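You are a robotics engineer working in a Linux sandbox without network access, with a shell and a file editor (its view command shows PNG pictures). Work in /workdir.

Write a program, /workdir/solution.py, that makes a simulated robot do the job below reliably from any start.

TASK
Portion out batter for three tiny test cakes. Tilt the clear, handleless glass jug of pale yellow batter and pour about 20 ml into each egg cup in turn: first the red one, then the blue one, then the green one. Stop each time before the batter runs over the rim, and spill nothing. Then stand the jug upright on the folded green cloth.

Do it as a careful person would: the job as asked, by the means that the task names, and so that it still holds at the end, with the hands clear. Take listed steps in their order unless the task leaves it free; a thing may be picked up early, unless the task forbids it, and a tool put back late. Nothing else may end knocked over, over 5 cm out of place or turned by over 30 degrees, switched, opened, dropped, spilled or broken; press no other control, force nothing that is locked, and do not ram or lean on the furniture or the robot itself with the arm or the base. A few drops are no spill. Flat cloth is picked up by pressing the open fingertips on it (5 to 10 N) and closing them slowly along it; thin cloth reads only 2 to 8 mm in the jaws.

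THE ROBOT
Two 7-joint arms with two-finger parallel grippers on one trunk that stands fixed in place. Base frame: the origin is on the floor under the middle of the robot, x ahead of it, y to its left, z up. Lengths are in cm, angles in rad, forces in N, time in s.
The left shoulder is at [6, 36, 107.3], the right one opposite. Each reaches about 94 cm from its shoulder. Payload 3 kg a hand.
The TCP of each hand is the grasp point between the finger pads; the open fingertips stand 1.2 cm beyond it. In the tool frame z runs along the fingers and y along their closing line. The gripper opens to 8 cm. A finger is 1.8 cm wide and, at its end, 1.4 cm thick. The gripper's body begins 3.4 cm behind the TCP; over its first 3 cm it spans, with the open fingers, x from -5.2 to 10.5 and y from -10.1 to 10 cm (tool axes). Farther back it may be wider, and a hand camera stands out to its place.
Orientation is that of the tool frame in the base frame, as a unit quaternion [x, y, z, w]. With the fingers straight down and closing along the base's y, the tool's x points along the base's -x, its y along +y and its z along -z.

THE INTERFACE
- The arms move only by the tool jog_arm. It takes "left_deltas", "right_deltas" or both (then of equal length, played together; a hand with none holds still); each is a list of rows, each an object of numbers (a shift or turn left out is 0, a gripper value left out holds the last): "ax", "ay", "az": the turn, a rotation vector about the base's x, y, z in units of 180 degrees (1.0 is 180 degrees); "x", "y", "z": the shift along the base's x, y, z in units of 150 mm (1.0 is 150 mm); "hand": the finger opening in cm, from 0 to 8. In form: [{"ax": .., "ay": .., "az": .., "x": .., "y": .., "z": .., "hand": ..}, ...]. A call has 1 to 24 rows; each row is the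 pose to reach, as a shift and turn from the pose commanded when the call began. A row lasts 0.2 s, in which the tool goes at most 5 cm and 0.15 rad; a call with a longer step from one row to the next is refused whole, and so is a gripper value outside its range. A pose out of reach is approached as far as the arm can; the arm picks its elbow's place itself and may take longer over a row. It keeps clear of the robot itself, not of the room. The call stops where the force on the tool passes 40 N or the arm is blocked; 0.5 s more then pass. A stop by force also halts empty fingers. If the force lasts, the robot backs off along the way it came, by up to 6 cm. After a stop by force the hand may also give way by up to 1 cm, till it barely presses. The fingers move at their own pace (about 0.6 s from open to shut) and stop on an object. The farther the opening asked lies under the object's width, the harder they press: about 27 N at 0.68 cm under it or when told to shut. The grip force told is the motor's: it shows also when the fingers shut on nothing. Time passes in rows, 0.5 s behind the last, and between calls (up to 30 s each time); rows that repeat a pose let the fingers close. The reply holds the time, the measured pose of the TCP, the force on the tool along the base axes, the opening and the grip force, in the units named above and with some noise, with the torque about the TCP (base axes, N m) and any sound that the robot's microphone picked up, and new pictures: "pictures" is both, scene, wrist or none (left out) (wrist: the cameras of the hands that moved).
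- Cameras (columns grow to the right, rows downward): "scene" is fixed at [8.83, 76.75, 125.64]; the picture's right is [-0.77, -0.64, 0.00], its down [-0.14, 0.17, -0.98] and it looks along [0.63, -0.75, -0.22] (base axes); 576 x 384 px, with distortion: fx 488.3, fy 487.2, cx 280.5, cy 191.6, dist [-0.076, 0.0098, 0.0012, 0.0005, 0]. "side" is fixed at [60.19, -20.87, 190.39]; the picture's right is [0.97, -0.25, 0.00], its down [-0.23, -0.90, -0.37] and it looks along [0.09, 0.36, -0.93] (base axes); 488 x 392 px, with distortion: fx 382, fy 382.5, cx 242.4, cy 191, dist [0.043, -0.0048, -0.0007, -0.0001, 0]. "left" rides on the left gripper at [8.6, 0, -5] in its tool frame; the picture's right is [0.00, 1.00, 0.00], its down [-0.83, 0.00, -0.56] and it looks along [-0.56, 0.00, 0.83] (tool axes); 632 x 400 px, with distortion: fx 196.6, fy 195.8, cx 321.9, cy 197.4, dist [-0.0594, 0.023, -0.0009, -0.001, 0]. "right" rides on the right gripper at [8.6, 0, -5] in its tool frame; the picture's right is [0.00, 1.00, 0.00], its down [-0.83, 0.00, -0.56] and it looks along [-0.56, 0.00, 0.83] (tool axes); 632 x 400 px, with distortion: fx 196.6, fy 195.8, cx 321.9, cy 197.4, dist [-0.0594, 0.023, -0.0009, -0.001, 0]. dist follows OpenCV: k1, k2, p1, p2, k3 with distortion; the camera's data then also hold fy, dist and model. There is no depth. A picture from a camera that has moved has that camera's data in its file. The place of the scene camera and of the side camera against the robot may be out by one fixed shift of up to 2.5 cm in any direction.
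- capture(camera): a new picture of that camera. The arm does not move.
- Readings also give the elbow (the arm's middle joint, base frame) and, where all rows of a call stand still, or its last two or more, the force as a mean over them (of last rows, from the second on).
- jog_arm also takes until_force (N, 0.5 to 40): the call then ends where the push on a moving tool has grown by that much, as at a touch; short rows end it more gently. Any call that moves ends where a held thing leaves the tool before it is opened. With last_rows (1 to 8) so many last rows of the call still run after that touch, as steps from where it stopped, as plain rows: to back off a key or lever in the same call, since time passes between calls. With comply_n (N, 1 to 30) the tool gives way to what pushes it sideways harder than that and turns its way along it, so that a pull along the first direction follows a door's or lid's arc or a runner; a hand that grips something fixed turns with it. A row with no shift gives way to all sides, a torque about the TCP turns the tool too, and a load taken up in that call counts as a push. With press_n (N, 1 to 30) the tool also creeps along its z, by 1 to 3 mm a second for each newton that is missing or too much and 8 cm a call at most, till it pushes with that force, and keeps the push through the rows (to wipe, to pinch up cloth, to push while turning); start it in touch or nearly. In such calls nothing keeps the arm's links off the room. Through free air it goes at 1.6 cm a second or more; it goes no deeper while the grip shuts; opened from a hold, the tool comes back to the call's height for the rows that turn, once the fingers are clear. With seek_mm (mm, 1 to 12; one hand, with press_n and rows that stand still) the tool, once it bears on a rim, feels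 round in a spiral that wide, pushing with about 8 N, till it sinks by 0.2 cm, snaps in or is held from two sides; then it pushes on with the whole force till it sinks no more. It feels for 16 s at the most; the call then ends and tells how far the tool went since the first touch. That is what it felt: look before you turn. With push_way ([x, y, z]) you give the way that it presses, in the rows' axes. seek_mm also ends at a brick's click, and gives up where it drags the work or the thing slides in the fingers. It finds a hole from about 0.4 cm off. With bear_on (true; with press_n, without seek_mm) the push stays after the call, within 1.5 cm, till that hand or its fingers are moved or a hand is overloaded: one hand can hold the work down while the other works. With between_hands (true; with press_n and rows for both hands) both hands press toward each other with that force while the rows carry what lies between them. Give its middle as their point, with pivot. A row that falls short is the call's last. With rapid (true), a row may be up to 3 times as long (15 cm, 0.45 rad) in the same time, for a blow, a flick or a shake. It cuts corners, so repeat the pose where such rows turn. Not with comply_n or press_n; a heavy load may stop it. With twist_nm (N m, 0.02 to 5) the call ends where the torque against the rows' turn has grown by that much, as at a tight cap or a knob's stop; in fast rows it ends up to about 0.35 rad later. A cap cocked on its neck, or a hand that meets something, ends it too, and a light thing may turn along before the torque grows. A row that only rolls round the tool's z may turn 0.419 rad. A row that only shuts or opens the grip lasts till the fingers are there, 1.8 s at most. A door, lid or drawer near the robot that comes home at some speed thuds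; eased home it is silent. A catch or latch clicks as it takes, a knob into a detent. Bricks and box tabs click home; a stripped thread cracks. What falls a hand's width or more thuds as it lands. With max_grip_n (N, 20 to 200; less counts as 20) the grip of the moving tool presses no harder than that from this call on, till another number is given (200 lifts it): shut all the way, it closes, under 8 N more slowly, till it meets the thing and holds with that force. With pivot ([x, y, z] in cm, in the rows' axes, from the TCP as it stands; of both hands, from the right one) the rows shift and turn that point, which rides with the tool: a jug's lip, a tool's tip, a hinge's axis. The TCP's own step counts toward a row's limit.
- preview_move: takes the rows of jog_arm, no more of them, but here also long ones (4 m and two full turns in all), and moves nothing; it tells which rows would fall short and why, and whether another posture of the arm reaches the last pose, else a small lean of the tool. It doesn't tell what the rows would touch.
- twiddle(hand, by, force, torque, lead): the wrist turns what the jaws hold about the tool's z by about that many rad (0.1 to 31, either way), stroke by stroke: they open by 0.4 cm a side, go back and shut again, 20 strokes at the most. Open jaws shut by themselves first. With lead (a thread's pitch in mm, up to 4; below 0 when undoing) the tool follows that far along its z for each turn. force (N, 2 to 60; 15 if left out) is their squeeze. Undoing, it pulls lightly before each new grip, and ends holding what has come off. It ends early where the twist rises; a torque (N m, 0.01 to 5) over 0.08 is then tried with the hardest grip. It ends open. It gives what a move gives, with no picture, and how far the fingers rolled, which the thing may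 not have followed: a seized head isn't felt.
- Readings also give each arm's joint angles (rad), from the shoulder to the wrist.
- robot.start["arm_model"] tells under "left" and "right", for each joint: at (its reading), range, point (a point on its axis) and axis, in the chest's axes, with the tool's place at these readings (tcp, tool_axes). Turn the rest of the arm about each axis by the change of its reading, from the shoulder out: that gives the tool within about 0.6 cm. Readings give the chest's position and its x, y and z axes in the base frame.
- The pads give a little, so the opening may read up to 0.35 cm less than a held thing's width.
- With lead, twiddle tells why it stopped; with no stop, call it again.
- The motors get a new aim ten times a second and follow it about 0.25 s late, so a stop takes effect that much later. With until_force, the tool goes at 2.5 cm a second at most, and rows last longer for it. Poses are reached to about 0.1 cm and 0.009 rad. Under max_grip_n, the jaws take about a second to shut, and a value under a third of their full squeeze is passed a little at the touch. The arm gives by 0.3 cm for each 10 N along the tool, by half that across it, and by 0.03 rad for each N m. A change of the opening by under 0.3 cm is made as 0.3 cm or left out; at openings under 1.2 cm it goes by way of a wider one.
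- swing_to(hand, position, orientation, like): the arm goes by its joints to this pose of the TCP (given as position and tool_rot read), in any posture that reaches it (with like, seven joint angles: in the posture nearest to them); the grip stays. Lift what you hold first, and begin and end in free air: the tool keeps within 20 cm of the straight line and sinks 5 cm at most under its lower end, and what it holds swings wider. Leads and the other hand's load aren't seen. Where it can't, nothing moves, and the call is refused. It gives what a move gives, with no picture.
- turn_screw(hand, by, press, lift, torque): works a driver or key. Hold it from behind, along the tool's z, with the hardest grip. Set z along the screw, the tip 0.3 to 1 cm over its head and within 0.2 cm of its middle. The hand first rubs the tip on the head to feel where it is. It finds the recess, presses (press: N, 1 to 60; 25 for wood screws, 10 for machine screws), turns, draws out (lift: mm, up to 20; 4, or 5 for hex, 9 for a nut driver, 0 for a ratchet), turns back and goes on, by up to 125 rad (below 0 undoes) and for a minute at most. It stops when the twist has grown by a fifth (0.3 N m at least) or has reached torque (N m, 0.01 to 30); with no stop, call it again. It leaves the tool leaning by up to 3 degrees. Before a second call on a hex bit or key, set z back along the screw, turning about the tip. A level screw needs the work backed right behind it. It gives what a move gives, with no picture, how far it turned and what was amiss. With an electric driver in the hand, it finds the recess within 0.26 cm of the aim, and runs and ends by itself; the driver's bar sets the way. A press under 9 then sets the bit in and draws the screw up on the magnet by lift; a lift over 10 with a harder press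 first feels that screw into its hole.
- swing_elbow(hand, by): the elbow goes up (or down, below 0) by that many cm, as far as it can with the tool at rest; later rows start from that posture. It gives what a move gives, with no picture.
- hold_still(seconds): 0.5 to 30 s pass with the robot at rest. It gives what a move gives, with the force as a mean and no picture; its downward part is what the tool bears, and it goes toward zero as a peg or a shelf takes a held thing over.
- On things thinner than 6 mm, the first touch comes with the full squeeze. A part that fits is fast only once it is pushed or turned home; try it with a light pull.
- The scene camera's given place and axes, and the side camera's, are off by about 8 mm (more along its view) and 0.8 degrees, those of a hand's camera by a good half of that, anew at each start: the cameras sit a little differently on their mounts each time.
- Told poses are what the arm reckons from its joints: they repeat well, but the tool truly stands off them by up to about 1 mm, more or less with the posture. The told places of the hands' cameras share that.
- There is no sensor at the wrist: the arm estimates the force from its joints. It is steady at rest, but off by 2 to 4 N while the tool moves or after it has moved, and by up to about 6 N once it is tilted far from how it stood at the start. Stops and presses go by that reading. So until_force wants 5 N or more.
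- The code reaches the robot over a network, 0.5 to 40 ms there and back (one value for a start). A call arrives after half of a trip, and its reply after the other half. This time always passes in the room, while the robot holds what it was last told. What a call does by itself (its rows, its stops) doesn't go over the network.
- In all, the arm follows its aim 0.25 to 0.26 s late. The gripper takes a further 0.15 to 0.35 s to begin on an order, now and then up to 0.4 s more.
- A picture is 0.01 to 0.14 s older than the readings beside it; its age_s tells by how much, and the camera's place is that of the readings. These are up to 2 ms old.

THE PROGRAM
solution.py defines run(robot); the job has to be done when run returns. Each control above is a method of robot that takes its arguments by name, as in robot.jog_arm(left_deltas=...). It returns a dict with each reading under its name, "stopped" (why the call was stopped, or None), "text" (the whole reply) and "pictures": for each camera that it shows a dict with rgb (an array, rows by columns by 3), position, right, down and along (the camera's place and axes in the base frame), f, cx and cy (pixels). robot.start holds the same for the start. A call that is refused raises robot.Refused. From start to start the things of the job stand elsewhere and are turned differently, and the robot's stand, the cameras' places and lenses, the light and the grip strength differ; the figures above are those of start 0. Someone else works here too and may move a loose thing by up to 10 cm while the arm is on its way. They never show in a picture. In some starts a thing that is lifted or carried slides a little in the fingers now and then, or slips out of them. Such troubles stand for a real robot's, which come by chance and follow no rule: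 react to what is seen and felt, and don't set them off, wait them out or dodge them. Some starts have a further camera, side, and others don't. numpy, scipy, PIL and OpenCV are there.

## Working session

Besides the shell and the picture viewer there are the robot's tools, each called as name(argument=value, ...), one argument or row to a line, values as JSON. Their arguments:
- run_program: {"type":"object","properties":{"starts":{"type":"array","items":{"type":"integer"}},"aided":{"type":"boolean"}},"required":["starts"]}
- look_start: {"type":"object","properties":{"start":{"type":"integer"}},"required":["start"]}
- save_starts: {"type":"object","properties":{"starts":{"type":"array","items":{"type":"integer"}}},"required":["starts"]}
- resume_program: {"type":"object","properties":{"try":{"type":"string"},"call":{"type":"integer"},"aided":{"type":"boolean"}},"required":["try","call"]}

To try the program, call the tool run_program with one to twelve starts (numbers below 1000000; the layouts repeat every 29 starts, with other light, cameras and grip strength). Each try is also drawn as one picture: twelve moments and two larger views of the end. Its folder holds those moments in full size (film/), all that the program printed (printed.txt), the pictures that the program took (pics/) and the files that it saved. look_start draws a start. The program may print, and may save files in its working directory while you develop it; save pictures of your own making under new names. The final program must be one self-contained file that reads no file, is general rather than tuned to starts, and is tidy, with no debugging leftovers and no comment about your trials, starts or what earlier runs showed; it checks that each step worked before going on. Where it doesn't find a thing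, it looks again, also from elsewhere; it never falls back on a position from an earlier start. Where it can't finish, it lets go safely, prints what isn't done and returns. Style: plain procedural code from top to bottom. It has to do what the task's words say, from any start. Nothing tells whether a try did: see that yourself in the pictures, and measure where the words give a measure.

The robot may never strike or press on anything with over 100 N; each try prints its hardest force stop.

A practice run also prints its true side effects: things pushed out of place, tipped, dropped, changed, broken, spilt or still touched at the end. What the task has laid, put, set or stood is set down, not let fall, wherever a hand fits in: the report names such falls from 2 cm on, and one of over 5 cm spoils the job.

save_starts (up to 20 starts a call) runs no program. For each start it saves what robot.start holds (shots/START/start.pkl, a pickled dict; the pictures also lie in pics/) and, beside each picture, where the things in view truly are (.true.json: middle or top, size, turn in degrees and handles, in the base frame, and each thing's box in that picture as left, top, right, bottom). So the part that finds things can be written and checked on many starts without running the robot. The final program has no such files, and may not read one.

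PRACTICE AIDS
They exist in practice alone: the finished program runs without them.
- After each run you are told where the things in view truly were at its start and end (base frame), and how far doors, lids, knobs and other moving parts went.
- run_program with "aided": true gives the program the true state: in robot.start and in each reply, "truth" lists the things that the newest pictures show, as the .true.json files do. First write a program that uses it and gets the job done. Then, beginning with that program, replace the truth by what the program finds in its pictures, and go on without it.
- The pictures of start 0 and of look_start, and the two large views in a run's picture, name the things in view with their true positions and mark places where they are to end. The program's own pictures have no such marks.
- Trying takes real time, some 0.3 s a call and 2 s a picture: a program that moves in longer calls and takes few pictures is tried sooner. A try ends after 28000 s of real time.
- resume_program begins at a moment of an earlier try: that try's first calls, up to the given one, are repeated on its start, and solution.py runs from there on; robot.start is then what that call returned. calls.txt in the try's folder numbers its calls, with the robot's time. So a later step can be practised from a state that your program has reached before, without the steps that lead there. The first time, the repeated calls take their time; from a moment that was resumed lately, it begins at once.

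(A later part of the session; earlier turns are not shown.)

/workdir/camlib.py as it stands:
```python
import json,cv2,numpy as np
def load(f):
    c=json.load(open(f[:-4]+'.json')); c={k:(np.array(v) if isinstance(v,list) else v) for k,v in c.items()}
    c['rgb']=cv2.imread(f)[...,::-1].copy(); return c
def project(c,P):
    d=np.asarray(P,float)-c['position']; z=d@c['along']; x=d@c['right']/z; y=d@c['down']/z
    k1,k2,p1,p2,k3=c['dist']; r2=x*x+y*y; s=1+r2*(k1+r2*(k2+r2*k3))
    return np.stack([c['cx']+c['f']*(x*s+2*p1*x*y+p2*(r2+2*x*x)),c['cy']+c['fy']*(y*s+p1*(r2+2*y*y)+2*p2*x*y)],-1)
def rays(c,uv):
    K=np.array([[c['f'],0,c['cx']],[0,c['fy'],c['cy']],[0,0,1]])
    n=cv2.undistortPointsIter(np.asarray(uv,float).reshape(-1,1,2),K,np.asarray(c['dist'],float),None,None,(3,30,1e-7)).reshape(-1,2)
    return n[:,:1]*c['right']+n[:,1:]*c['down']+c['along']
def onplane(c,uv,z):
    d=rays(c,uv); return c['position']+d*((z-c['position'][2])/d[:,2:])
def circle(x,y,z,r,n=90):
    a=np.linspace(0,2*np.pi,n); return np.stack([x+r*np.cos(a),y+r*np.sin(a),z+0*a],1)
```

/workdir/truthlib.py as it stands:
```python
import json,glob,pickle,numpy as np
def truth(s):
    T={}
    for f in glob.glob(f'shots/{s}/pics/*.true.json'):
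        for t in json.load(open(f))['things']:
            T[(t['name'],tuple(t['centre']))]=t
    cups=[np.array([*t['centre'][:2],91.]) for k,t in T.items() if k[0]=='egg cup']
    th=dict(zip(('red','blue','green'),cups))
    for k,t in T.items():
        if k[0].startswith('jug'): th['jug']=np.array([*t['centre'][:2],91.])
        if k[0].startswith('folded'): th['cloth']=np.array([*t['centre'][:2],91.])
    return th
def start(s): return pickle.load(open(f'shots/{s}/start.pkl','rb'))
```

```bash
cd /workdir && cat src/e_move.py src/f_job.py src/z_dev.py
```

```text
# ---------------------------------------------------------------- moving and looking
# rig holds the robot and all that is known: the last reading, the commanded poses, where
# the things are, which hand holds the jug and how far the jug has slid in it.

def measured_pose(reading, hand):
    axes = Rotation.from_quat(reading[hand + "_tool_rot"]).as_matrix()
    heading = bearing(axes[:, 1]) + 90
    pitch = np.degrees(np.arctan2(-axes[2, 2], axes[2, 0]))
    return np.r_[reading[hand + "_position"], (heading + 180) % 360 - 180, pitch]


def holds(rig, hand):
    return rig["hold"] is not None and rig["hold"][0] == hand


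def other_hand(hand):
    return HANDS[1 - HANDS.index(hand)]


def move(rig, hand, poses, stride=3.5, sweep=7.0, **options):
    """Takes a hand through poses in rows of at most stride cm and sweep degrees.
    Returns whether it got there; if not, it stays where it was stopped."""
    steps, last = [], rig["pose"][hand]
    for pose in poses:
        length = max(np.linalg.norm((pose - last)[:3]) / stride,
                     np.linalg.norm((pose - last)[3:]) / sweep)
        steps += list(np.linspace(last, pose, int(np.ceil(length)) + 1)[1:])
        last = pose
    for first in range(0, len(steps), 24):
        origin = rig["pose"][hand]
        rows = [dict(zip(("x", "y", "z", "ax", "ay", "az"), np.r_[
            (step - origin)[:3] / 15,
            turn_between(tool_axes(*origin[3:]), tool_axes(*step[3:])) / np.pi].tolist()))
            for step in steps[first:first + 24]]
        reading = rig["reading"] = rig["robot"].jog_arm(**{hand + "_deltas": rows}, **options)
        reached = measured_pose(reading, hand)
        cut_short = reading["stopped"] or "out of reach" in reading["text"]
        rig["pose"][hand] = reached if cut_short else steps[first + len(rows) - 1]
        if holds(rig, hand) and not in_jaws(reading[hand + "_width"]):
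            rig["hold"] = None
            raise Setback("the jug slipped out of the fingers")
        if cut_short or np.any(abs(reached - rig["pose"][hand]) > OFF_COURSE):
            return False
    return True


def go(rig, hand, poses, **options):
    if not move(rig, hand, poses, **options):
        raise Setback(f"the {hand} arm did not get to its pose")


def in_jaws(width):
    return 6.5 < width < 7.99


def travel(rig, hand, pose):
    """Up, across and down, over whatever stands on the worktop."""
    carrying = holds(rig, hand)
    lift = OVER_CUPS - rig["slide"][0] if carrying else OVER_JUG
    ends = np.array([rig["pose"][hand], pose])
    ends[:, 2] = np.maximum(ends[:, 2], TOP + GRIP_HEIGHT + lift)
    go(rig, hand, [*ends, pose], **({"stride": 2.2, "sweep": 4.0} if carrying else {}))


def swing(rig, hand, bend):
    """Swings an empty hand into the posture of a bend, at the first perch that allows it."""
    arm = rig["arms"][hand]
    for aside, rise in ((40, 0), (32, 0), (40, 8), (24, 8), (48, 4)):
        pose = perch(arm, bend, aside) + [0, 0, rise, 0, 0]
        try:
            rig["reading"] = rig["robot"].swing_to(
                hand=hand, position=pose[:3].tolist(), like=posture(arm, pose, bend).tolist(),
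                orientation=Rotation.from_matrix(tool_axes(*pose[3:])).as_quat().tolist())
        except rig["robot"].Refused:
            continue
        if (np.all(abs(measured_pose(rig["reading"], hand) - pose) < OFF_COURSE)
                and rig["reading"][hand + "_joint angles"][4] * bend > 0):
            rig["pose"][hand], rig["bend"][hand] = pose, bend
            return
    raise GiveUp(f"the {hand} arm did not swing round")


def park(rig, hand, bend=None):
    """Takes a hand out of the way. There an empty one takes up the posture of that bend."""
    arm, old = rig["arms"][hand], rig["bend"].get(hand)
    if old:
        travel(rig, hand, perch(arm, old))
    bend = bend or old or 1
    joints = posture(arm, perch(arm, bend), bend)
    if not holds(rig, hand) and abs(joints - rig["reading"][hand + "_joint angles"]).max() > 0.5:
        swing(rig, hand, bend)
        travel(rig, hand, perch(arm, bend))


def set_jaws(rig, hand, opening):
    rig["reading"] = rig["robot"].jog_arm(**{hand + "_deltas": [{"hand": opening}] * 5})
    return rig["reading"][hand + "_width"]


def snap(rig, hand, calibrate=False):
    """A picture from a hand's camera. Until the open fingers have shown clearly in one,
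    it may also serve to find how the camera sits."""
    picture, camera = rig["robot"].capture(camera=hand)["pictures"][hand], rig["camera"][hand]
    picture = developed(picture, camera["balance"])
    if calibrate and camera["share"] < 0.9 and hand in rig["bend"] and not holds(rig, hand):
        mount, share = camera_mount(picture)
        if share > camera["share"]:
            camera.update(mount=mount, share=share)
    return corrected(picture, camera["mount"])


def look(rig, hand, name=None):
    """Looks for each thing near its last place, and notes the one asked for and those that
    have been moved or show better than before. Returns the picture, or None if the thing
    asked for is not in it."""
    picture, things, seen = snap(rig, hand, calibrate=True), rig["things"], name is None
    for other, last in things.items():
        found = not (other == "jug" and rig["hold"]) and find(picture, other, last)
        if found:
            distance = np.linalg.norm(found[0] - picture["position"])
            if other == name or found[1] > 0.8 and (
                    distance < rig["seen from"][other] or apart(found[0], last) > 1 + distance / 30):
                things[other], rig["seen from"][other] = found[0], distance
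                seen |= other == name
    return picture if seen else None


def unmoved(things, before, slack=1.5):
    return all(apart(things[name], before[name]) < slack for name in things)


def search(rig, names):
    """Finds things anywhere on the worktop: from where the empty hands stand and, failing
    that, from other viewpoints with the arms out of the way."""
    best = {}
    for aside in (None, 40, 22, 4):
        for hand in HANDS if aside == 40 else ():
            park(rig, hand, None if holds(rig, hand) else 1)
        for hand in [hand for hand in HANDS if not holds(rig, hand)]:
            if aside:
                travel(rig, hand, perch(rig["arms"][hand], 1, aside))
            picture = snap(rig, hand, calibrate=True)
            for name in names:
                found = find(picture, name)
                if found:
                    merit = found[1] - np.linalg.norm(found[0] - picture["position"]) / 150
                    if name not in best or merit > best[name][0]:
                        best[name] = merit, found[0]
            if aside:
                park(rig, hand)
        if len(best) == len(names):
            for name in names:
                rig["things"][name], rig["seen from"][name] = best[name][1], 60.0
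            return
    raise GiveUp("these cannot be found: " + ", ".join(set(names) - set(best)))


# ---------------------------------------------------------------- taking and leaving the jug

def take_jug(rig, hand, bend):
    """One attempt to pick the jug up. It ends early if the jug turns out to stand elsewhere."""
    things = rig["things"]
    park(rig, other_hand(hand))
    if rig["bend"].get(hand) != bend:
        park(rig, hand, bend)
    for _ in range(4):
        plan = plan_grip(rig["arms"][hand], bend, things["jug"], things)
        if plan is None:
            return
        heading, before = plan[1], dict(things)
        for back, rise in ((STAND_OFF + 4, OVER_JUG), (STAND_OFF, 0.0)):
            travel(rig, hand, grip_pose(things["jug"], heading, back, rise))
            picture = look(rig, hand, "jug")
            if picture is None:
                park(rig, hand)
                return search(rig, ["jug"])
            if not unmoved(things, before):
                break
        else:
            rig["level"] = fit_jug(picture, things["jug"])[1]
            return close_in(rig, hand, bend, heading)


def close_in(rig, hand, bend, heading):
    """Slides the jaws round the jug until the palm nudges it, grips it and lifts it."""
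    foot = rig["things"]["jug"]
    home = grip_pose(foot, heading, GRIP_DEPTH - NUDGE)
    away = grip_pose(foot, heading, STAND_OFF)
    go(rig, hand, [away], stride=1.0)
    if (move(rig, hand, [grip_pose(foot, heading, GRIP_DEPTH + 0.8)], stride=0.8)
            and move(rig, hand, [home], stride=0.25) and in_jaws(set_jaws(rig, hand, 0))):
        centre, share = fit_surface(snap(rig, hand), home, rig["level"])
        if share > 0.4 and centre[2] < GRIP_DEPTH + 0.5:
            rig.update({"hold": (hand, bend), "level": centre[0] + GRIP_HEIGHT, "firm": True,
                        "slide": np.array([0, 0, centre[2] - GRIP_DEPTH]), "next tilt": None})
            go(rig, hand, [home + [0, 0, OVER_CUPS, 0, 0]], stride=0.8)
            check_hold(rig)
            if not rig["firm"]:
                leave_jug(rig, foot, heading)
            return
    set_jaws(rig, hand, 8)
    go(rig, hand, [away], stride=1.0)


def seated(rig, pose):
    """The pose that puts the jug, as it now sits in the fingers, where pose means it to be."""
    return pose - np.r_[tool_axes(pose[3], pose[4] - GRIP_PITCH) @ rig["slide"], 0, 0]


def check_hold(rig):
    """Notes how far the jug has slid in the fingers, and whether it is still fit to pour."""
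    hand = rig["hold"][0]
    centre, share = fit_surface(snap(rig, hand), rig["pose"][hand], rig["level"])
    slide = (centre - [rig["level"] - GRIP_HEIGHT, 0, GRIP_DEPTH]) * [1, 0, 1]
    if np.linalg.norm(slide - rig["slide"]) > 0.35:
        rig["slide"], rig["next tilt"] = slide, None
    rig["firm"] = share > 0.4 and rig["slide"][0] > -1.5 and rig["slide"][2] < 0.7


def leave_jug(rig, foot, heading):
    """Lowers the jug until it rests at foot, lets go and backs off. If it meets something
    early or nothing at all, it is lifted again."""
    hand = rig["hold"][0]
    rest = seated(rig, grip_pose(foot, heading))
    go(rig, hand, [rest + [0, 0, 6, 0, 0]], stride=1.5)
    touch = np.inf
    for stride in (0.5, 0.2, 0.2, 0.2, 0.2):    # a true touch comes twice at the same height
        if move(rig, hand, [rest - [0, 0, 0.9, 0, 0]], stride=stride, until_force=7):
            break
        touch, earlier = rig["pose"][hand][2], touch
        if abs(touch - earlier) < 0.25:
            if touch > rest[2] + 0.9:
                break
            set_jaws(rig, hand, 8)
            rig["hold"], rig["things"]["jug"], rig["seen from"]["jug"] = None, foot, 60.0
            back = np.r_[way(heading) * STAND_OFF, 0, 0]
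            return go(rig, hand, [rig["pose"][hand] - back], stride=0.8)
    go(rig, hand, [rest + [0, 0, OVER_CUPS, 0, 0]], stride=1.5)


def hover(rig, foot, heading, name=None):
    """Carries the jug over foot; then the free hand looks at what lies under it.
    Returns whether the thing asked for was seen."""
    hand = rig["hold"][0]
    other = other_hand(hand)
    park(rig, other, 1)
    travel(rig, hand, seated(rig, grip_pose(foot, heading, rise=OVER_CUPS)))
    arm = rig["arms"][other]
    travel(rig, other, perch(arm, 1, min(45 - arm["side"] * foot[1], 40)))
    check_hold(rig)
    return look(rig, other, name) is not None


def pass_jug(rig, takers):
    """One step toward having the jug freshly held by one of takers, which are (hand, bend)."""
    arms, things = rig["arms"], rig["things"]
    if rig["hold"] is None:
        for choices in (takers, [(hand, bend) for hand in HANDS for bend in (-1, 1)]):
            plans = {hold: plan_grip(arms[hold[0]], hold[1], things["jug"], things)
                     for hold in choices}
            if any(plans.values()):
                return take_jug(rig, *max(filter(plans.get, plans), key=plans.get))
        raise GiveUp("neither hand can get at the jug")
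    hand, bend = rig["hold"]
    spot = plan_spot(arms, rig["hold"], takers, things)
    if spot is None:
        raise GiveUp("there is no free place to set the jug down")
    heading, before = plan_grip(arms[hand], bend, spot, things)[1], dict(things)
    hover(rig, spot, heading)
    if unmoved(things, before):
        leave_jug(rig, spot, heading)


# ---------------------------------------------------------------- pouring

def pour(rig, name, plan):
    """Tips the jug a little further whenever the batter comes too slowly, and tips it back
    just before the cup has its portion, or at once if the cup or the jug shifts."""
    robot, cup, width = rig["robot"], rig["things"][name], rig["reading"]["right_width"]

    def at(tilt):
        return seated(rig, pour_pose(cup, plan["heading"], tilt, plan["rise"]))

    def slid():
        return rig["reading"]["right_width"] > width + 0.06     # the jug widens upward

    tilt, limit = rig["next tilt"] or onset(rig["level"]) - 4.5, onset(rig["level"]) + 10
    go(rig, "right", [at(angle) for angle in np.linspace(CARRY_TILT, tilt - 5, 9)],
       stride=1.5, sweep=2.5)
    if not slid():
        go(rig, "right", [at(tilt)], sweep=0.7)
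    tipped, times, volumes = 0.0, [], []
    while tilt < limit and not slid():
        picture, now = snap(rig, "left"), rig["reading"]["clock"]
        place, share = fit_cup(picture, name, cup, (0.3, 0.2))
        volume = cup_volume(picture, name, cup)
        times.append(now)
        volumes.append(volume)
        rate = max(volume - np.interp(now - 1.5, times, volumes), 0) / 1.5
        if share < 0.3 or apart(place, cup) > 0.6 or volume + AFTER_FLOW + rate > PORTION:
            break
        slow, patience, step = (0.9, 1.8, 0.3) if volume < PORTION - 6 else (0.4, 2.4, 0.2)
        if volume == 0 or rate < slow and now - tipped > patience:
            tilt, tipped = tilt + step, now
            go(rig, "right", [at(tilt)])
        else:
            rig["reading"] = robot.hold_still(seconds=0.5)
    go(rig, "right", [at(tilt - 7)], sweep=3.5)
    rig["next tilt"] = tilt - 1.2 if volumes and volumes[-1] > 0 and not slid() else None
    rig["reading"] = robot.hold_still(seconds=1.5)
    go(rig, "right", [at(angle) for angle in np.linspace(tilt - 10, CARRY_TILT, 8)],
       stride=1.5, sweep=3.0)
    if tilt >= limit:
        raise Setback(f"no more batter arrives in the {name} cup")


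def fill_cup(rig, name):
    """One step toward the cup's portion. Returns whether the cup has it."""
    things = rig["things"]
    if rig["hold"] != POURER or not rig["firm"]:
        return pass_jug(rig, [POURER])
    tilt = max(onset(rig["level"]), rig["next tilt"] or 0)
    plan, before = plan_pour(rig["arms"], name, things, tilt), dict(things)
    if plan is None:
        raise GiveUp(f"the {name} cup is out of reach")
    park(rig, "left", 1)
    ready = pour_pose(things[name], plan["heading"], CARRY_TILT, plan["rise"])
    travel(rig, "right", seated(rig, ready))
    travel(rig, "left", plan["watch"])
    for _ in range(5):
        picture = look(rig, "left", name)
        if picture is None:
            park(rig, "left")
            return search(rig, [name])
        volume = cup_volume(picture, name, things[name])
        gained, rig["poured"][name] = volume - rig["poured"][name], volume
        rig["level"] -= gained / (np.pi * (JUG_INSIDE + JUG_TAPER * rig["level"]) ** 2)
        if volume > SHORT:
            print(f"The {name} cup holds about {volume:.0f} ml.")
            return True
        check_hold(rig)
        if not rig["firm"] or not unmoved(things, before):
            return False
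        pour(rig, name, plan)
    raise GiveUp(f"the {name} cup does not fill")


# ---------------------------------------------------------------- the job

def stand_on_cloth(rig):
    """One step toward the jug's place on the cloth. Returns whether it stands there."""
    arms, things = rig["arms"], rig["things"]
    foot = things["cloth"] + UP * CLOTH_HEIGHT
    if rig["hold"] is None and apart(things["jug"], foot) < 2.5:
        return True
    plans = {(hand, bend): plan_grip(arms[hand], bend, foot, things)
             for hand in HANDS for bend in (-1, 1)}
    takers = [hold for hold in plans if plans[hold]]
    if not takers:
        raise GiveUp("the cloth is out of reach")
    if rig["hold"] not in takers:
        return pass_jug(rig, takers)
    hand, heading = rig["hold"][0], plans[rig["hold"]][1]
    if not hover(rig, foot, heading, "cloth"):
        return search(rig, ["cloth"])
    if apart(things["cloth"], foot) < 3:
        foot = things["cloth"] + UP * CLOTH_HEIGHT
        leave_jug(rig, foot, heading)
    if rig["hold"] is None:
        travel(rig, hand, grip_pose(foot, heading, STAND_OFF + 4, OVER_JUG))
        if look(rig, hand, "jug") is None:
            search(rig, ["jug"])
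    return False


def recover(rig):
    """After a setback: the hands go up and away, and everything is looked for afresh."""
    for hand in ("left", "right"):
        pose = rig["pose"].get(hand)
        if holds(rig, hand):
            rig["firm"], upright = False, min(pose[4], GRIP_PITCH + CARRY_TILT)
            go(rig, hand, [np.r_[pose[:3] + 3 * UP, pose[3], upright]], stride=1.5, sweep=3.0)
        elif pose is not None:
            set_jaws(rig, hand, 8)
            move(rig, hand, [pose + np.r_[UP - 4 * way(pose[3]), 0, 0]], stride=1.0)
        park(rig, hand)
    search(rig, [name for name in rig["things"] if name != "jug" or rig["hold"] is None])


def persist(rig, step, *details):
    """Repeats a step until it reports its goal reached."""
    setbacks = 0
    for _ in range(25):
        try:
            if step(rig, *details):
                return
        except Setback as setback:
            setbacks += 1
            if setbacks > 3:
                raise
            print(f"Trying again, because {setback}.")
            recover(rig)
    raise GiveUp("repeated attempts came to nothing")


def clear_away(rig):
    """Stands a jug that is still held back on the worktop and takes the hands away."""
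    for _ in range(3):
        if rig["hold"]:
            pass_jug(rig, [rig["hold"]])
    for hand in HANDS:
        park(rig, hand)


def run(robot):
    rig = {"robot": robot, "reading": robot.start, "pose": {}, "bend": {},
           "arms": {hand: arm_model(robot.start, hand) for hand in HANDS},
           "camera": {hand: {"balance": colour_cast(robot.start["pictures"][hand]),
                             "mount": np.zeros(6), "share": 0.6} for hand in HANDS},
           "things": {}, "seen from": {}, "poured": dict.fromkeys(CUPS, 0.0),
           "hold": None, "slide": None, "firm": False, "level": None, "next tilt": None}
    left_to_do = [f"filling the {name} cup" for name in CUPS] + ["standing the jug on the cloth"]
    try:
        search(rig, [*CUPS, "jug", "cloth"])
        for name in CUPS:
            persist(rig, fill_cup, name)
            left_to_do.pop(0)
        persist(rig, stand_on_cloth)
        print("The jug stands on the cloth.")
    except (GiveUp, robot.Refused) as trouble:
        print(f"Stopped, because {trouble}. Not done: {', '.join(left_to_do)}.")
    try:
        clear_away(rig)
    except (GiveUp, robot.Refused) as trouble:
        print(f"The hands could not be cleared, because {trouble}.")


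# ======== development logging only
import json, pickle, traceback
np.set_printoptions(precision=2, suppress=True, linewidth=250)
import builtins
LINES = []
def print(*a):
    line = ' '.join(map(str, a)); LINES.append(line)
    open('dev.txt', 'a').write(line + '\n')
class Spy:
    def __init__(s, robot):
        s.r = robot; s.start = robot.start; s.Refused = robot.Refused; s.n = 0; s.last = robot.start; s.truth = {}; s.log = []; s.rig = None; s.prev = robot.start; s.rel = np.zeros(4); s.first = {}; s.pours = {}; s.surface = None
        s.note(robot.start, 'start', {})
    def note(s, r, kind, kw):
        if 'clock' in r: s.prev = s.last; s.last = r
        s.log.append(dict(n=s.n, kind=kind, reading={k: v for k, v in r.items() if k not in ('pictures', 'arm_model')},
                          cam=kw.get('camera'), **{k: s.rig and (dict(s.rig[k]) if isinstance(s.rig[k], dict) else s.rig[k]) for k in ('hold', 'things', 'pose', 'level', 'slide')}))
        for t in r.get('truth', []):
            name = t['name']
            if not name.startswith(('jug', 'egg', 'folded')): continue
            c = np.array(t['centre']); key = name[:3]
            if key == 'egg':
                old = [k for k in s.truth if k.startswith('egg')]
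                near = sorted(old, key=lambda k: np.linalg.norm(s.truth[k] - c))
                key = near[0] if near and (len(old) == 3 or np.linalg.norm(s.truth[near[0]] - c) < 4) else f'egg{len(old)}'
            hold = s.rig and s.rig['hold']
            if key == 'jug' and hold:
                p = measured_pose(s.last, hold[0]); ax = tool_axes(p[3], p[4] - GRIP_PITCH)
                rel = np.r_[ax.T @ (c - p[:3]), t['tilt'] - abs(p[4] - GRIP_PITCH)]
                s.rel = rel
                if 'rel' not in s.truth or np.any(abs(rel - s.truth['rel']) > [.2, .2, .2, 1.6]):
                    print(f'  T[{s.n}] in hand', rel, 'w', s.last[hold[0] + '_width'], 'yaw', round((t['yaw'] - p[3]) % 36)); s.truth['rel'] = rel
                s.truth.pop('jug', None)
            elif key not in s.truth or np.linalg.norm(c - s.truth[key]) > 0.25:
                jump = key in s.truth and np.linalg.norm(c - s.truth[key]) > 1.5
                print(f'  T[{s.n}] {key}', c, t['yaw'], t['tilt'], 't', s.last['clock'], *(['MOVED from', s.truth[key], 'hands before/after', [[round(float(np.linalg.norm(s.truth[key] - q[h + '_position']))) for h in HANDS] for q in (s.prev, s.last)]] if jump else [])); s.truth[key] = c
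                if key == 'jug': s.truth.pop('rel', None)
    def __getattr__(s, kind):
        def call(**kw):
            try: r = getattr(s.r, kind)(**kw)
            except s.Refused as e:
                print(f'  [{s.n}] REFUSED', kind, e); raise
            s.n += 1; s.note(r, kind, kw)
            if r.get('stopped') and 'until_force' not in kw: print(f'  [{s.n}] STOP', r['stopped'][:110], [r[h + '_wrist_force'] for h in HANDS], [r[h + '_position'] for h in HANDS])
            for l in r.get('text', '').splitlines():
                if 'sound' in l or 'out of reach' in l: print(f'  [{s.n}] TEXT', l)
            return r
        return call
def spy_on(name, show):
    inner = globals()[name]
    def outer(*a, **k):
        if isinstance(a[0], dict) and 'robot' in a[0]: SPY.rig = a[0]
        out = inner(*a, **k)
        print(f'[{SPY.n}] t={SPY.last["clock"]}', name, show(a, out))
        return out
    globals()[name] = outer
def err(p):
    c = [v for k, v in SPY.truth.items() if k != 'rel']
    return (p[:2] - min(c, key=lambda v: apart(v, p))[:2]) if c else ''
spy_on('search', lambda a, o: {k: v[:2].round(1).tolist() for k, v in a[0]['things'].items()})
spy_on('look', lambda a, o: f"{a[1:]} {o is not None} " + (f"{a[0]['things'][a[2]][:2]} err {err(a[0]['things'][a[2]])}" if a[2:] and a[2] else ''))
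spy_on('camera_mount', lambda a, o: f'{o[0]} {o[1]:.2f}')
spy_on('fit_surface', lambda a, o: f"{o[0]} {o[1]:.2f} level {a[2]:.2f} slide {o[0] - [a[2] - GRIP_HEIGHT, 0, GRIP_DEPTH]} true {getattr(SPY, 'rel', np.zeros(4))[:3] - [0.1, 0, GRIP_DEPTH] if SPY.rig['hold'] else ''}")
spy_on('take_jug', lambda a, o: f"{a[1:]} {a[0]['hold']} {a[0]['pose'][a[1]]} w {a[0]['reading'][a[1] + '_width']} f {a[0]['reading'][a[1] + '_grip_force']}")
spy_on('leave_jug', lambda a, o: f"{a[1]} {a[2]:.0f} {a[0]['hold']}")
spy_on('plan_pour', lambda a, o: f"{a[1]} " + (f"c{o['cost']:.0f} h{o['heading']:.0f} r{o['rise']} {o['watch']}" if o else 'None'))
spy_on('pour', lambda a, o: (a[1], a[0]['next tilt']))
spy_on('cup_volume', lambda a, o: f"{a[1]} {o:.1f} tilt {SPY.rig['pose']['right'][4] - GRIP_PITCH:.1f} w {SPY.last['right_width']}")
plain_fill = fill_cup
def fill_cup(rig, name):
    done = plain_fill(rig, name)
    if done and MEASURE:
        rig['reading'] = rig['robot'].hold_still(seconds=4); check_hold(rig)
        print(f"JUG {name} cup {rig['poured'][name]:.1f} jug {(SPY.first[name][0] - SPY.surface[0]) * np.pi * (JUG_INSIDE + JUG_TAPER * (rig['level'] + .2)) ** 2:.1f} w {SPY.first[name][1]} {SPY.last['right_width']} pours {SPY.pours[name]}")
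    return done
MEASURE = True
plain_surface, plain_pour = fit_surface, pour
def fit_surface(*a):
    out = plain_surface(*a); SPY.surface = out[0]; return out
def pour(rig, name, plan):
    SPY.first.setdefault(name, (SPY.surface[0], SPY.last['right_width'])); SPY.pours[name] = SPY.pours.get(name, 0) + 1
    return plain_pour(rig, name, plan)
plain_run = run
def run(robot):
    global SPY
    SPY = Spy(robot)
    try:
        plain_run(SPY)
    except Exception:
        print(traceback.format_exc())
    print('end', SPY.n, SPY.last['clock'])
    builtins.print('\n'.join(l[:150] for l in LINES if l.startswith(('The', 'Try', 'Stop', 'Trace', 'JUG')) or any(k in l for k in ('MOVED', 'STOP', 'TEXT', 'REFUSED'))))
    pickle.dump(dict(log=SPY.log, camera=SPY.rig['camera']), open('log.pkl', 'wb'))
```

```bash
cd /workdir && grep -v cup_volume runs/016_start5/dev.txt | cut -c1-220 | tail -50; ls runs/016_start5 runs/016_start0; cat study.py; cat lib.py; cat runlib.py
```

```text
  T[0] jug [69.3  2.  97. ] 23.0 0 t 0.0
  T[0] egg0 [65.4 -9.9 93.1] 1.0 0 t 0.0
  T[0] egg1 [ 83.2 -14.   93.1] -121.0 0 t 0.0
  T[0] egg2 [ 70.  -21.4  93.1] 158.0 0 t 0.0
  T[0] fol [74.2 24.6 91.8] 38.0 0 t 0.0
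[2] t=0.0 search {'red': [64.8, -10.3], 'blue': [83.2, -14.4], 'green': [69.3, -21.8], 'jug': [68.4, 1.8], 'cloth': [73.3, 24.5]}
[6] t=8.6 camera_mount [-0.78  0.46  0.61 -0.1   0.07 -0.35] 1.00
[6] t=8.6 look ('right', 'jug') True [69.34  1.91] err [ 0.04 -0.09]
[8] t=10.8 look ('right', 'jug') True [69.24  2.01] err [-0.06  0.01]
  T[11] jug [69.2  2.3 97. ] 22.0 0 t 15.0
[13] t=16.9 fit_surface [ 1.37 -0.01  0.86] 0.77 level 7.18 slide [ 0.09 -0.01 -0.09] true 
  T[14] in hand [ 0.06 -0.04  0.9  -0.17] w 7.8 yaw 23
[15] t=20.1 fit_surface [1.29 0.   0.89] 0.75 level 7.27 slide [-0.08  0.   -0.06] true [-0.04 -0.04 -0.05]
[15] t=20.1 take_jug ('right', 1) ('right', 1) [ 69.39   1.53 106.9  107.2   12.  ] w 7.8 f 29.4
[15] t=20.1 plan_pour red c17 h73 r0.0 [ 59.41   0.3   98.33 -60.    24.  ]
[18] t=27.0 camera_mount [-0.58  0.03  0.32  0.04 -0.34  0.26] 1.00
[18] t=27.0 look ('left', 'red') True [65.29 -9.98] err [-0.11 -0.08]
[19] t=27.0 fit_surface [ 1.28 -0.04  0.75] 0.72 level 7.27 slide [-0.09 -0.04 -0.2 ] true [-0.04  0.01 -0.08]
[99] t=70.6 pour ('red', np.float64(55.94667008983768))
[100] t=70.6 look ('left', 'red') True [65.27 -9.99] err [-0.13 -0.09]
The red cup holds about 18 ml.
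[102] t=75.3 fit_surface [0.84 0.02 0.67] 0.53 level 6.86 slide [-0.12  0.02 -0.28] true [-0.01  0.02 -0.12]
JUG red cup 17.5 jug 18.7 w 7.8 7.8 pours 1
[102] t=75.3 plan_pour blue c13 h73 r0.0 [ 77.27  -4.22  98.33 -60.    24.  ]
  T[105] egg1 [ 86.  -15.1  93.1] -120.0 0 t 86.7 MOVED from [ 83.2 -14.   93.1] hands before/after [[67, 16], [13, 15]]
  T[106] egg1 [ 86.5 -15.3  93.1] -121.0 0 t 86.7
[106] t=86.7 look ('left', 'blue') True [ 85.54 -14.77] err [-0.96  0.53]
  T[107] egg1 [ 89.6 -16.5  93.1] -125.0 0 t 86.7 MOVED from [ 86.5 -15.3  93.1] hands before/after [[70, 16], [15, 16]]
[107] t=86.7 fit_surface [ 0.77 -0.02  0.72] 0.73 level 6.86 slide [-0.18 -0.02 -0.23] true [ 0.   -0.06 -0.08]
[107] t=86.7 plan_pour blue c13 h72 r0.0 [ 79.63  -4.55  98.33 -60.    24.  ]
  T[108] egg1 [ 89.9 -16.6  93.1] -124.0 0 t 92.1
[111] t=97.4 look ('left', 'blue') True [ 89.97 -16.49] err [0.07 0.11]
[112] t=97.4 fit_surface [ 0.76 -0.    0.74] 0.75 level 6.86 slide [-0.19 -0.   -0.21] true [-0.02 -0.06 -0.01]
[112] t=97.4 plan_pour blue None
Stopped, because the blue cup is out of reach. Not done: filling the blue cup, filling the green cup, standing the jug on the cloth.
[115] t=109.0 fit_surface [0.95 0.04 0.74] 0.90 level 6.86 slide [-0.01  0.04 -0.21] true [-0.03 -0.01 -0.03]
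[116] t=109.0 look ('left', None) True 
  T[121] jug [85.2  5.6 97. ] -16.0 0 t 118.8
[121] t=118.8 leave_jug [85.27  5.58 91.  ] 69 None
end 122 123.3
runs/016_start0:
calls.txt
dev.txt
film
film.png
log.pkl
pics
printed.txt
solution.py

runs/016_start5:
calls.txt
dev.txt
film
film.png
log.pkl
pics
printed.txt
solution.py
from lib import *
from multiprocessing import Pool
def one(s):
    st=start(s); th=truth(s); arms={h:arm_model(st,h) for h in ('left','right')}
    def f(h,p):
        return ' '.join(f'{b:+d}:{g[1]:.0f}({g[0]:.1f})' for b in (1,-1) for g in [plan_grip(arms[h],b,p,th)] if g)
    cl=th['cloth']+UP*1.7; t0=time.process_time()
    out=f"{s} "
    for L in (7.8,5.0):
      for i,n in enumerate(CUPS):
        p=plan_pour(arms,n,th,onset(L-0.45*i))
        if p:
            cam=p['watch'][:3]+tool_axes(*p['watch'][3:])@CAMERA-th[n]
            out+=f"{n[0]} h{p['heading']:.0f} r{p['rise']:.0f} d{np.hypot(*cam[:2]):.0f} f{bearing(cam)-p['heading']:.0f}; "
        else: out+=n+' NONE; '
      out+=' || '
    return out+f'{time.process_time()-t0:.1f}s'
if __name__=='__main__':
    with Pool(2) as P: print('\n'.join(P.map(one,range(29))))
import time
exec(''.join(open(f'/workdir/src/{n}.py').read() for n in ('a_head','b_arm','c_plan','d_see')))
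from truthlib import *
import camlib
def dev(p,b=None): return developed(p,colour_cast(p) if b is None else b)
def load(f,b=None): return dev(camlib.load(f),b)
_start=start
def start(s):
    st=_start(s); st['pictures']={k:dev(v) for k,v in st['pictures'].items()}; return st
np.set_printoptions(precision=2,suppress=True,linewidth=200)
def draw(pic,curves,crop=None,scale=3,col=(255,0,255),im=None):
    if im is None: im=cv2.resize(pic['rgb'],None,fx=scale,fy=scale,interpolation=cv2.INTER_CUBIC)
    for c in curves:
        u,v=project(pic,np.array(c))
        for a,b in zip(u,v):
            if abs(a)<5000 and abs(b)<5000: cv2.circle(im,(int((a+.5)*scale),int((b+.5)*scale)),1,col,-1)
    return im
def around(pic,im,p,r,scale=3):
    u,v=project(pic,np.array([p])); return cv2.getRectSubPix(im,(2*r*scale,2*r*scale),(float(u[0]*scale),float(v[0]*scale)))
def sheet(tiles,cols,f='/workdir/pics/m.png'):
    tiles=list(tiles)
    while len(tiles)%cols: tiles.append(tiles[0]*0)
    cv2.imwrite(f,np.vstack([np.hstack(tiles[i:i+cols]) for i in range(0,len(tiles),cols)])[...,::-1])
def label(im,t): cv2.putText(im,t,(2,12),0,0.42,(255,255,0),1); return im
import pickle, glob
exec(open('/workdir/lib.py').read())
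class Run:
    def __init__(s,run):
        s.name=run; s.D=pickle.load(open(f'/workdir/runs/{run}/log.pkl','rb')); s.L=s.D['log']
        fs=[f for f in sorted(glob.glob(f'/workdir/runs/{run}/pics/*.png'),key=lambda f:int(f.split('/')[-1].split('_')[0])) if '/000_' not in f]
        caps=[e for e in s.L if e['kind']=='capture']; assert len(caps)==len(fs),(len(caps),len(fs))
        s.file={e['n']:f for e,f in zip(caps,fs)}; s.caps=caps; s.e={e['n']:e for e in s.L}
    def pic(s,n):
        cam=s.e[n]['cam']
        if 'mount' in s.D: return corrected(load(s.file[n]),s.D['mount'][cam][0])
        return corrected(load(s.file[n],s.D['camera'][cam]['balance']),s.D['camera'][cam]['mount'])
    def truth(s,n,name,near=None):
        for e in s.L[n::-1]:
            c=[t for t in e['reading'].get('truth',[]) if t['name'].startswith(name)]
            if near is not None: c=[t for t in c if apart(np.array(t['centre']),np.array(near))<3]
            if c: return c[0]
    def reading(s,n):
        for e in s.L[n::-1]:
            if 'clock' in e['reading']: return e['reading']
exec(open('/workdir/src/e_move.py').read().split('def holds')[0])
def inhand(R,n):
    e=R.e[n]; t=[t for t in e['reading'].get('truth',[]) if t['name'].startswith('jug')]
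    if not t or not e['hold']: return None
    t=t[0]; r=R.reading(n); p=measured_pose(r,e['hold'][0]); ax=tool_axes(p[3],p[4]-GRIP_PITCH)
    return np.r_[ax.T@(np.array(t['centre'])-p[:3]),t['tilt']-(p[4]-GRIP_PITCH)],r[e['hold'][0]+'_width'],r[e['hold'][0]+'_grip_force'],p,r['clock']
```

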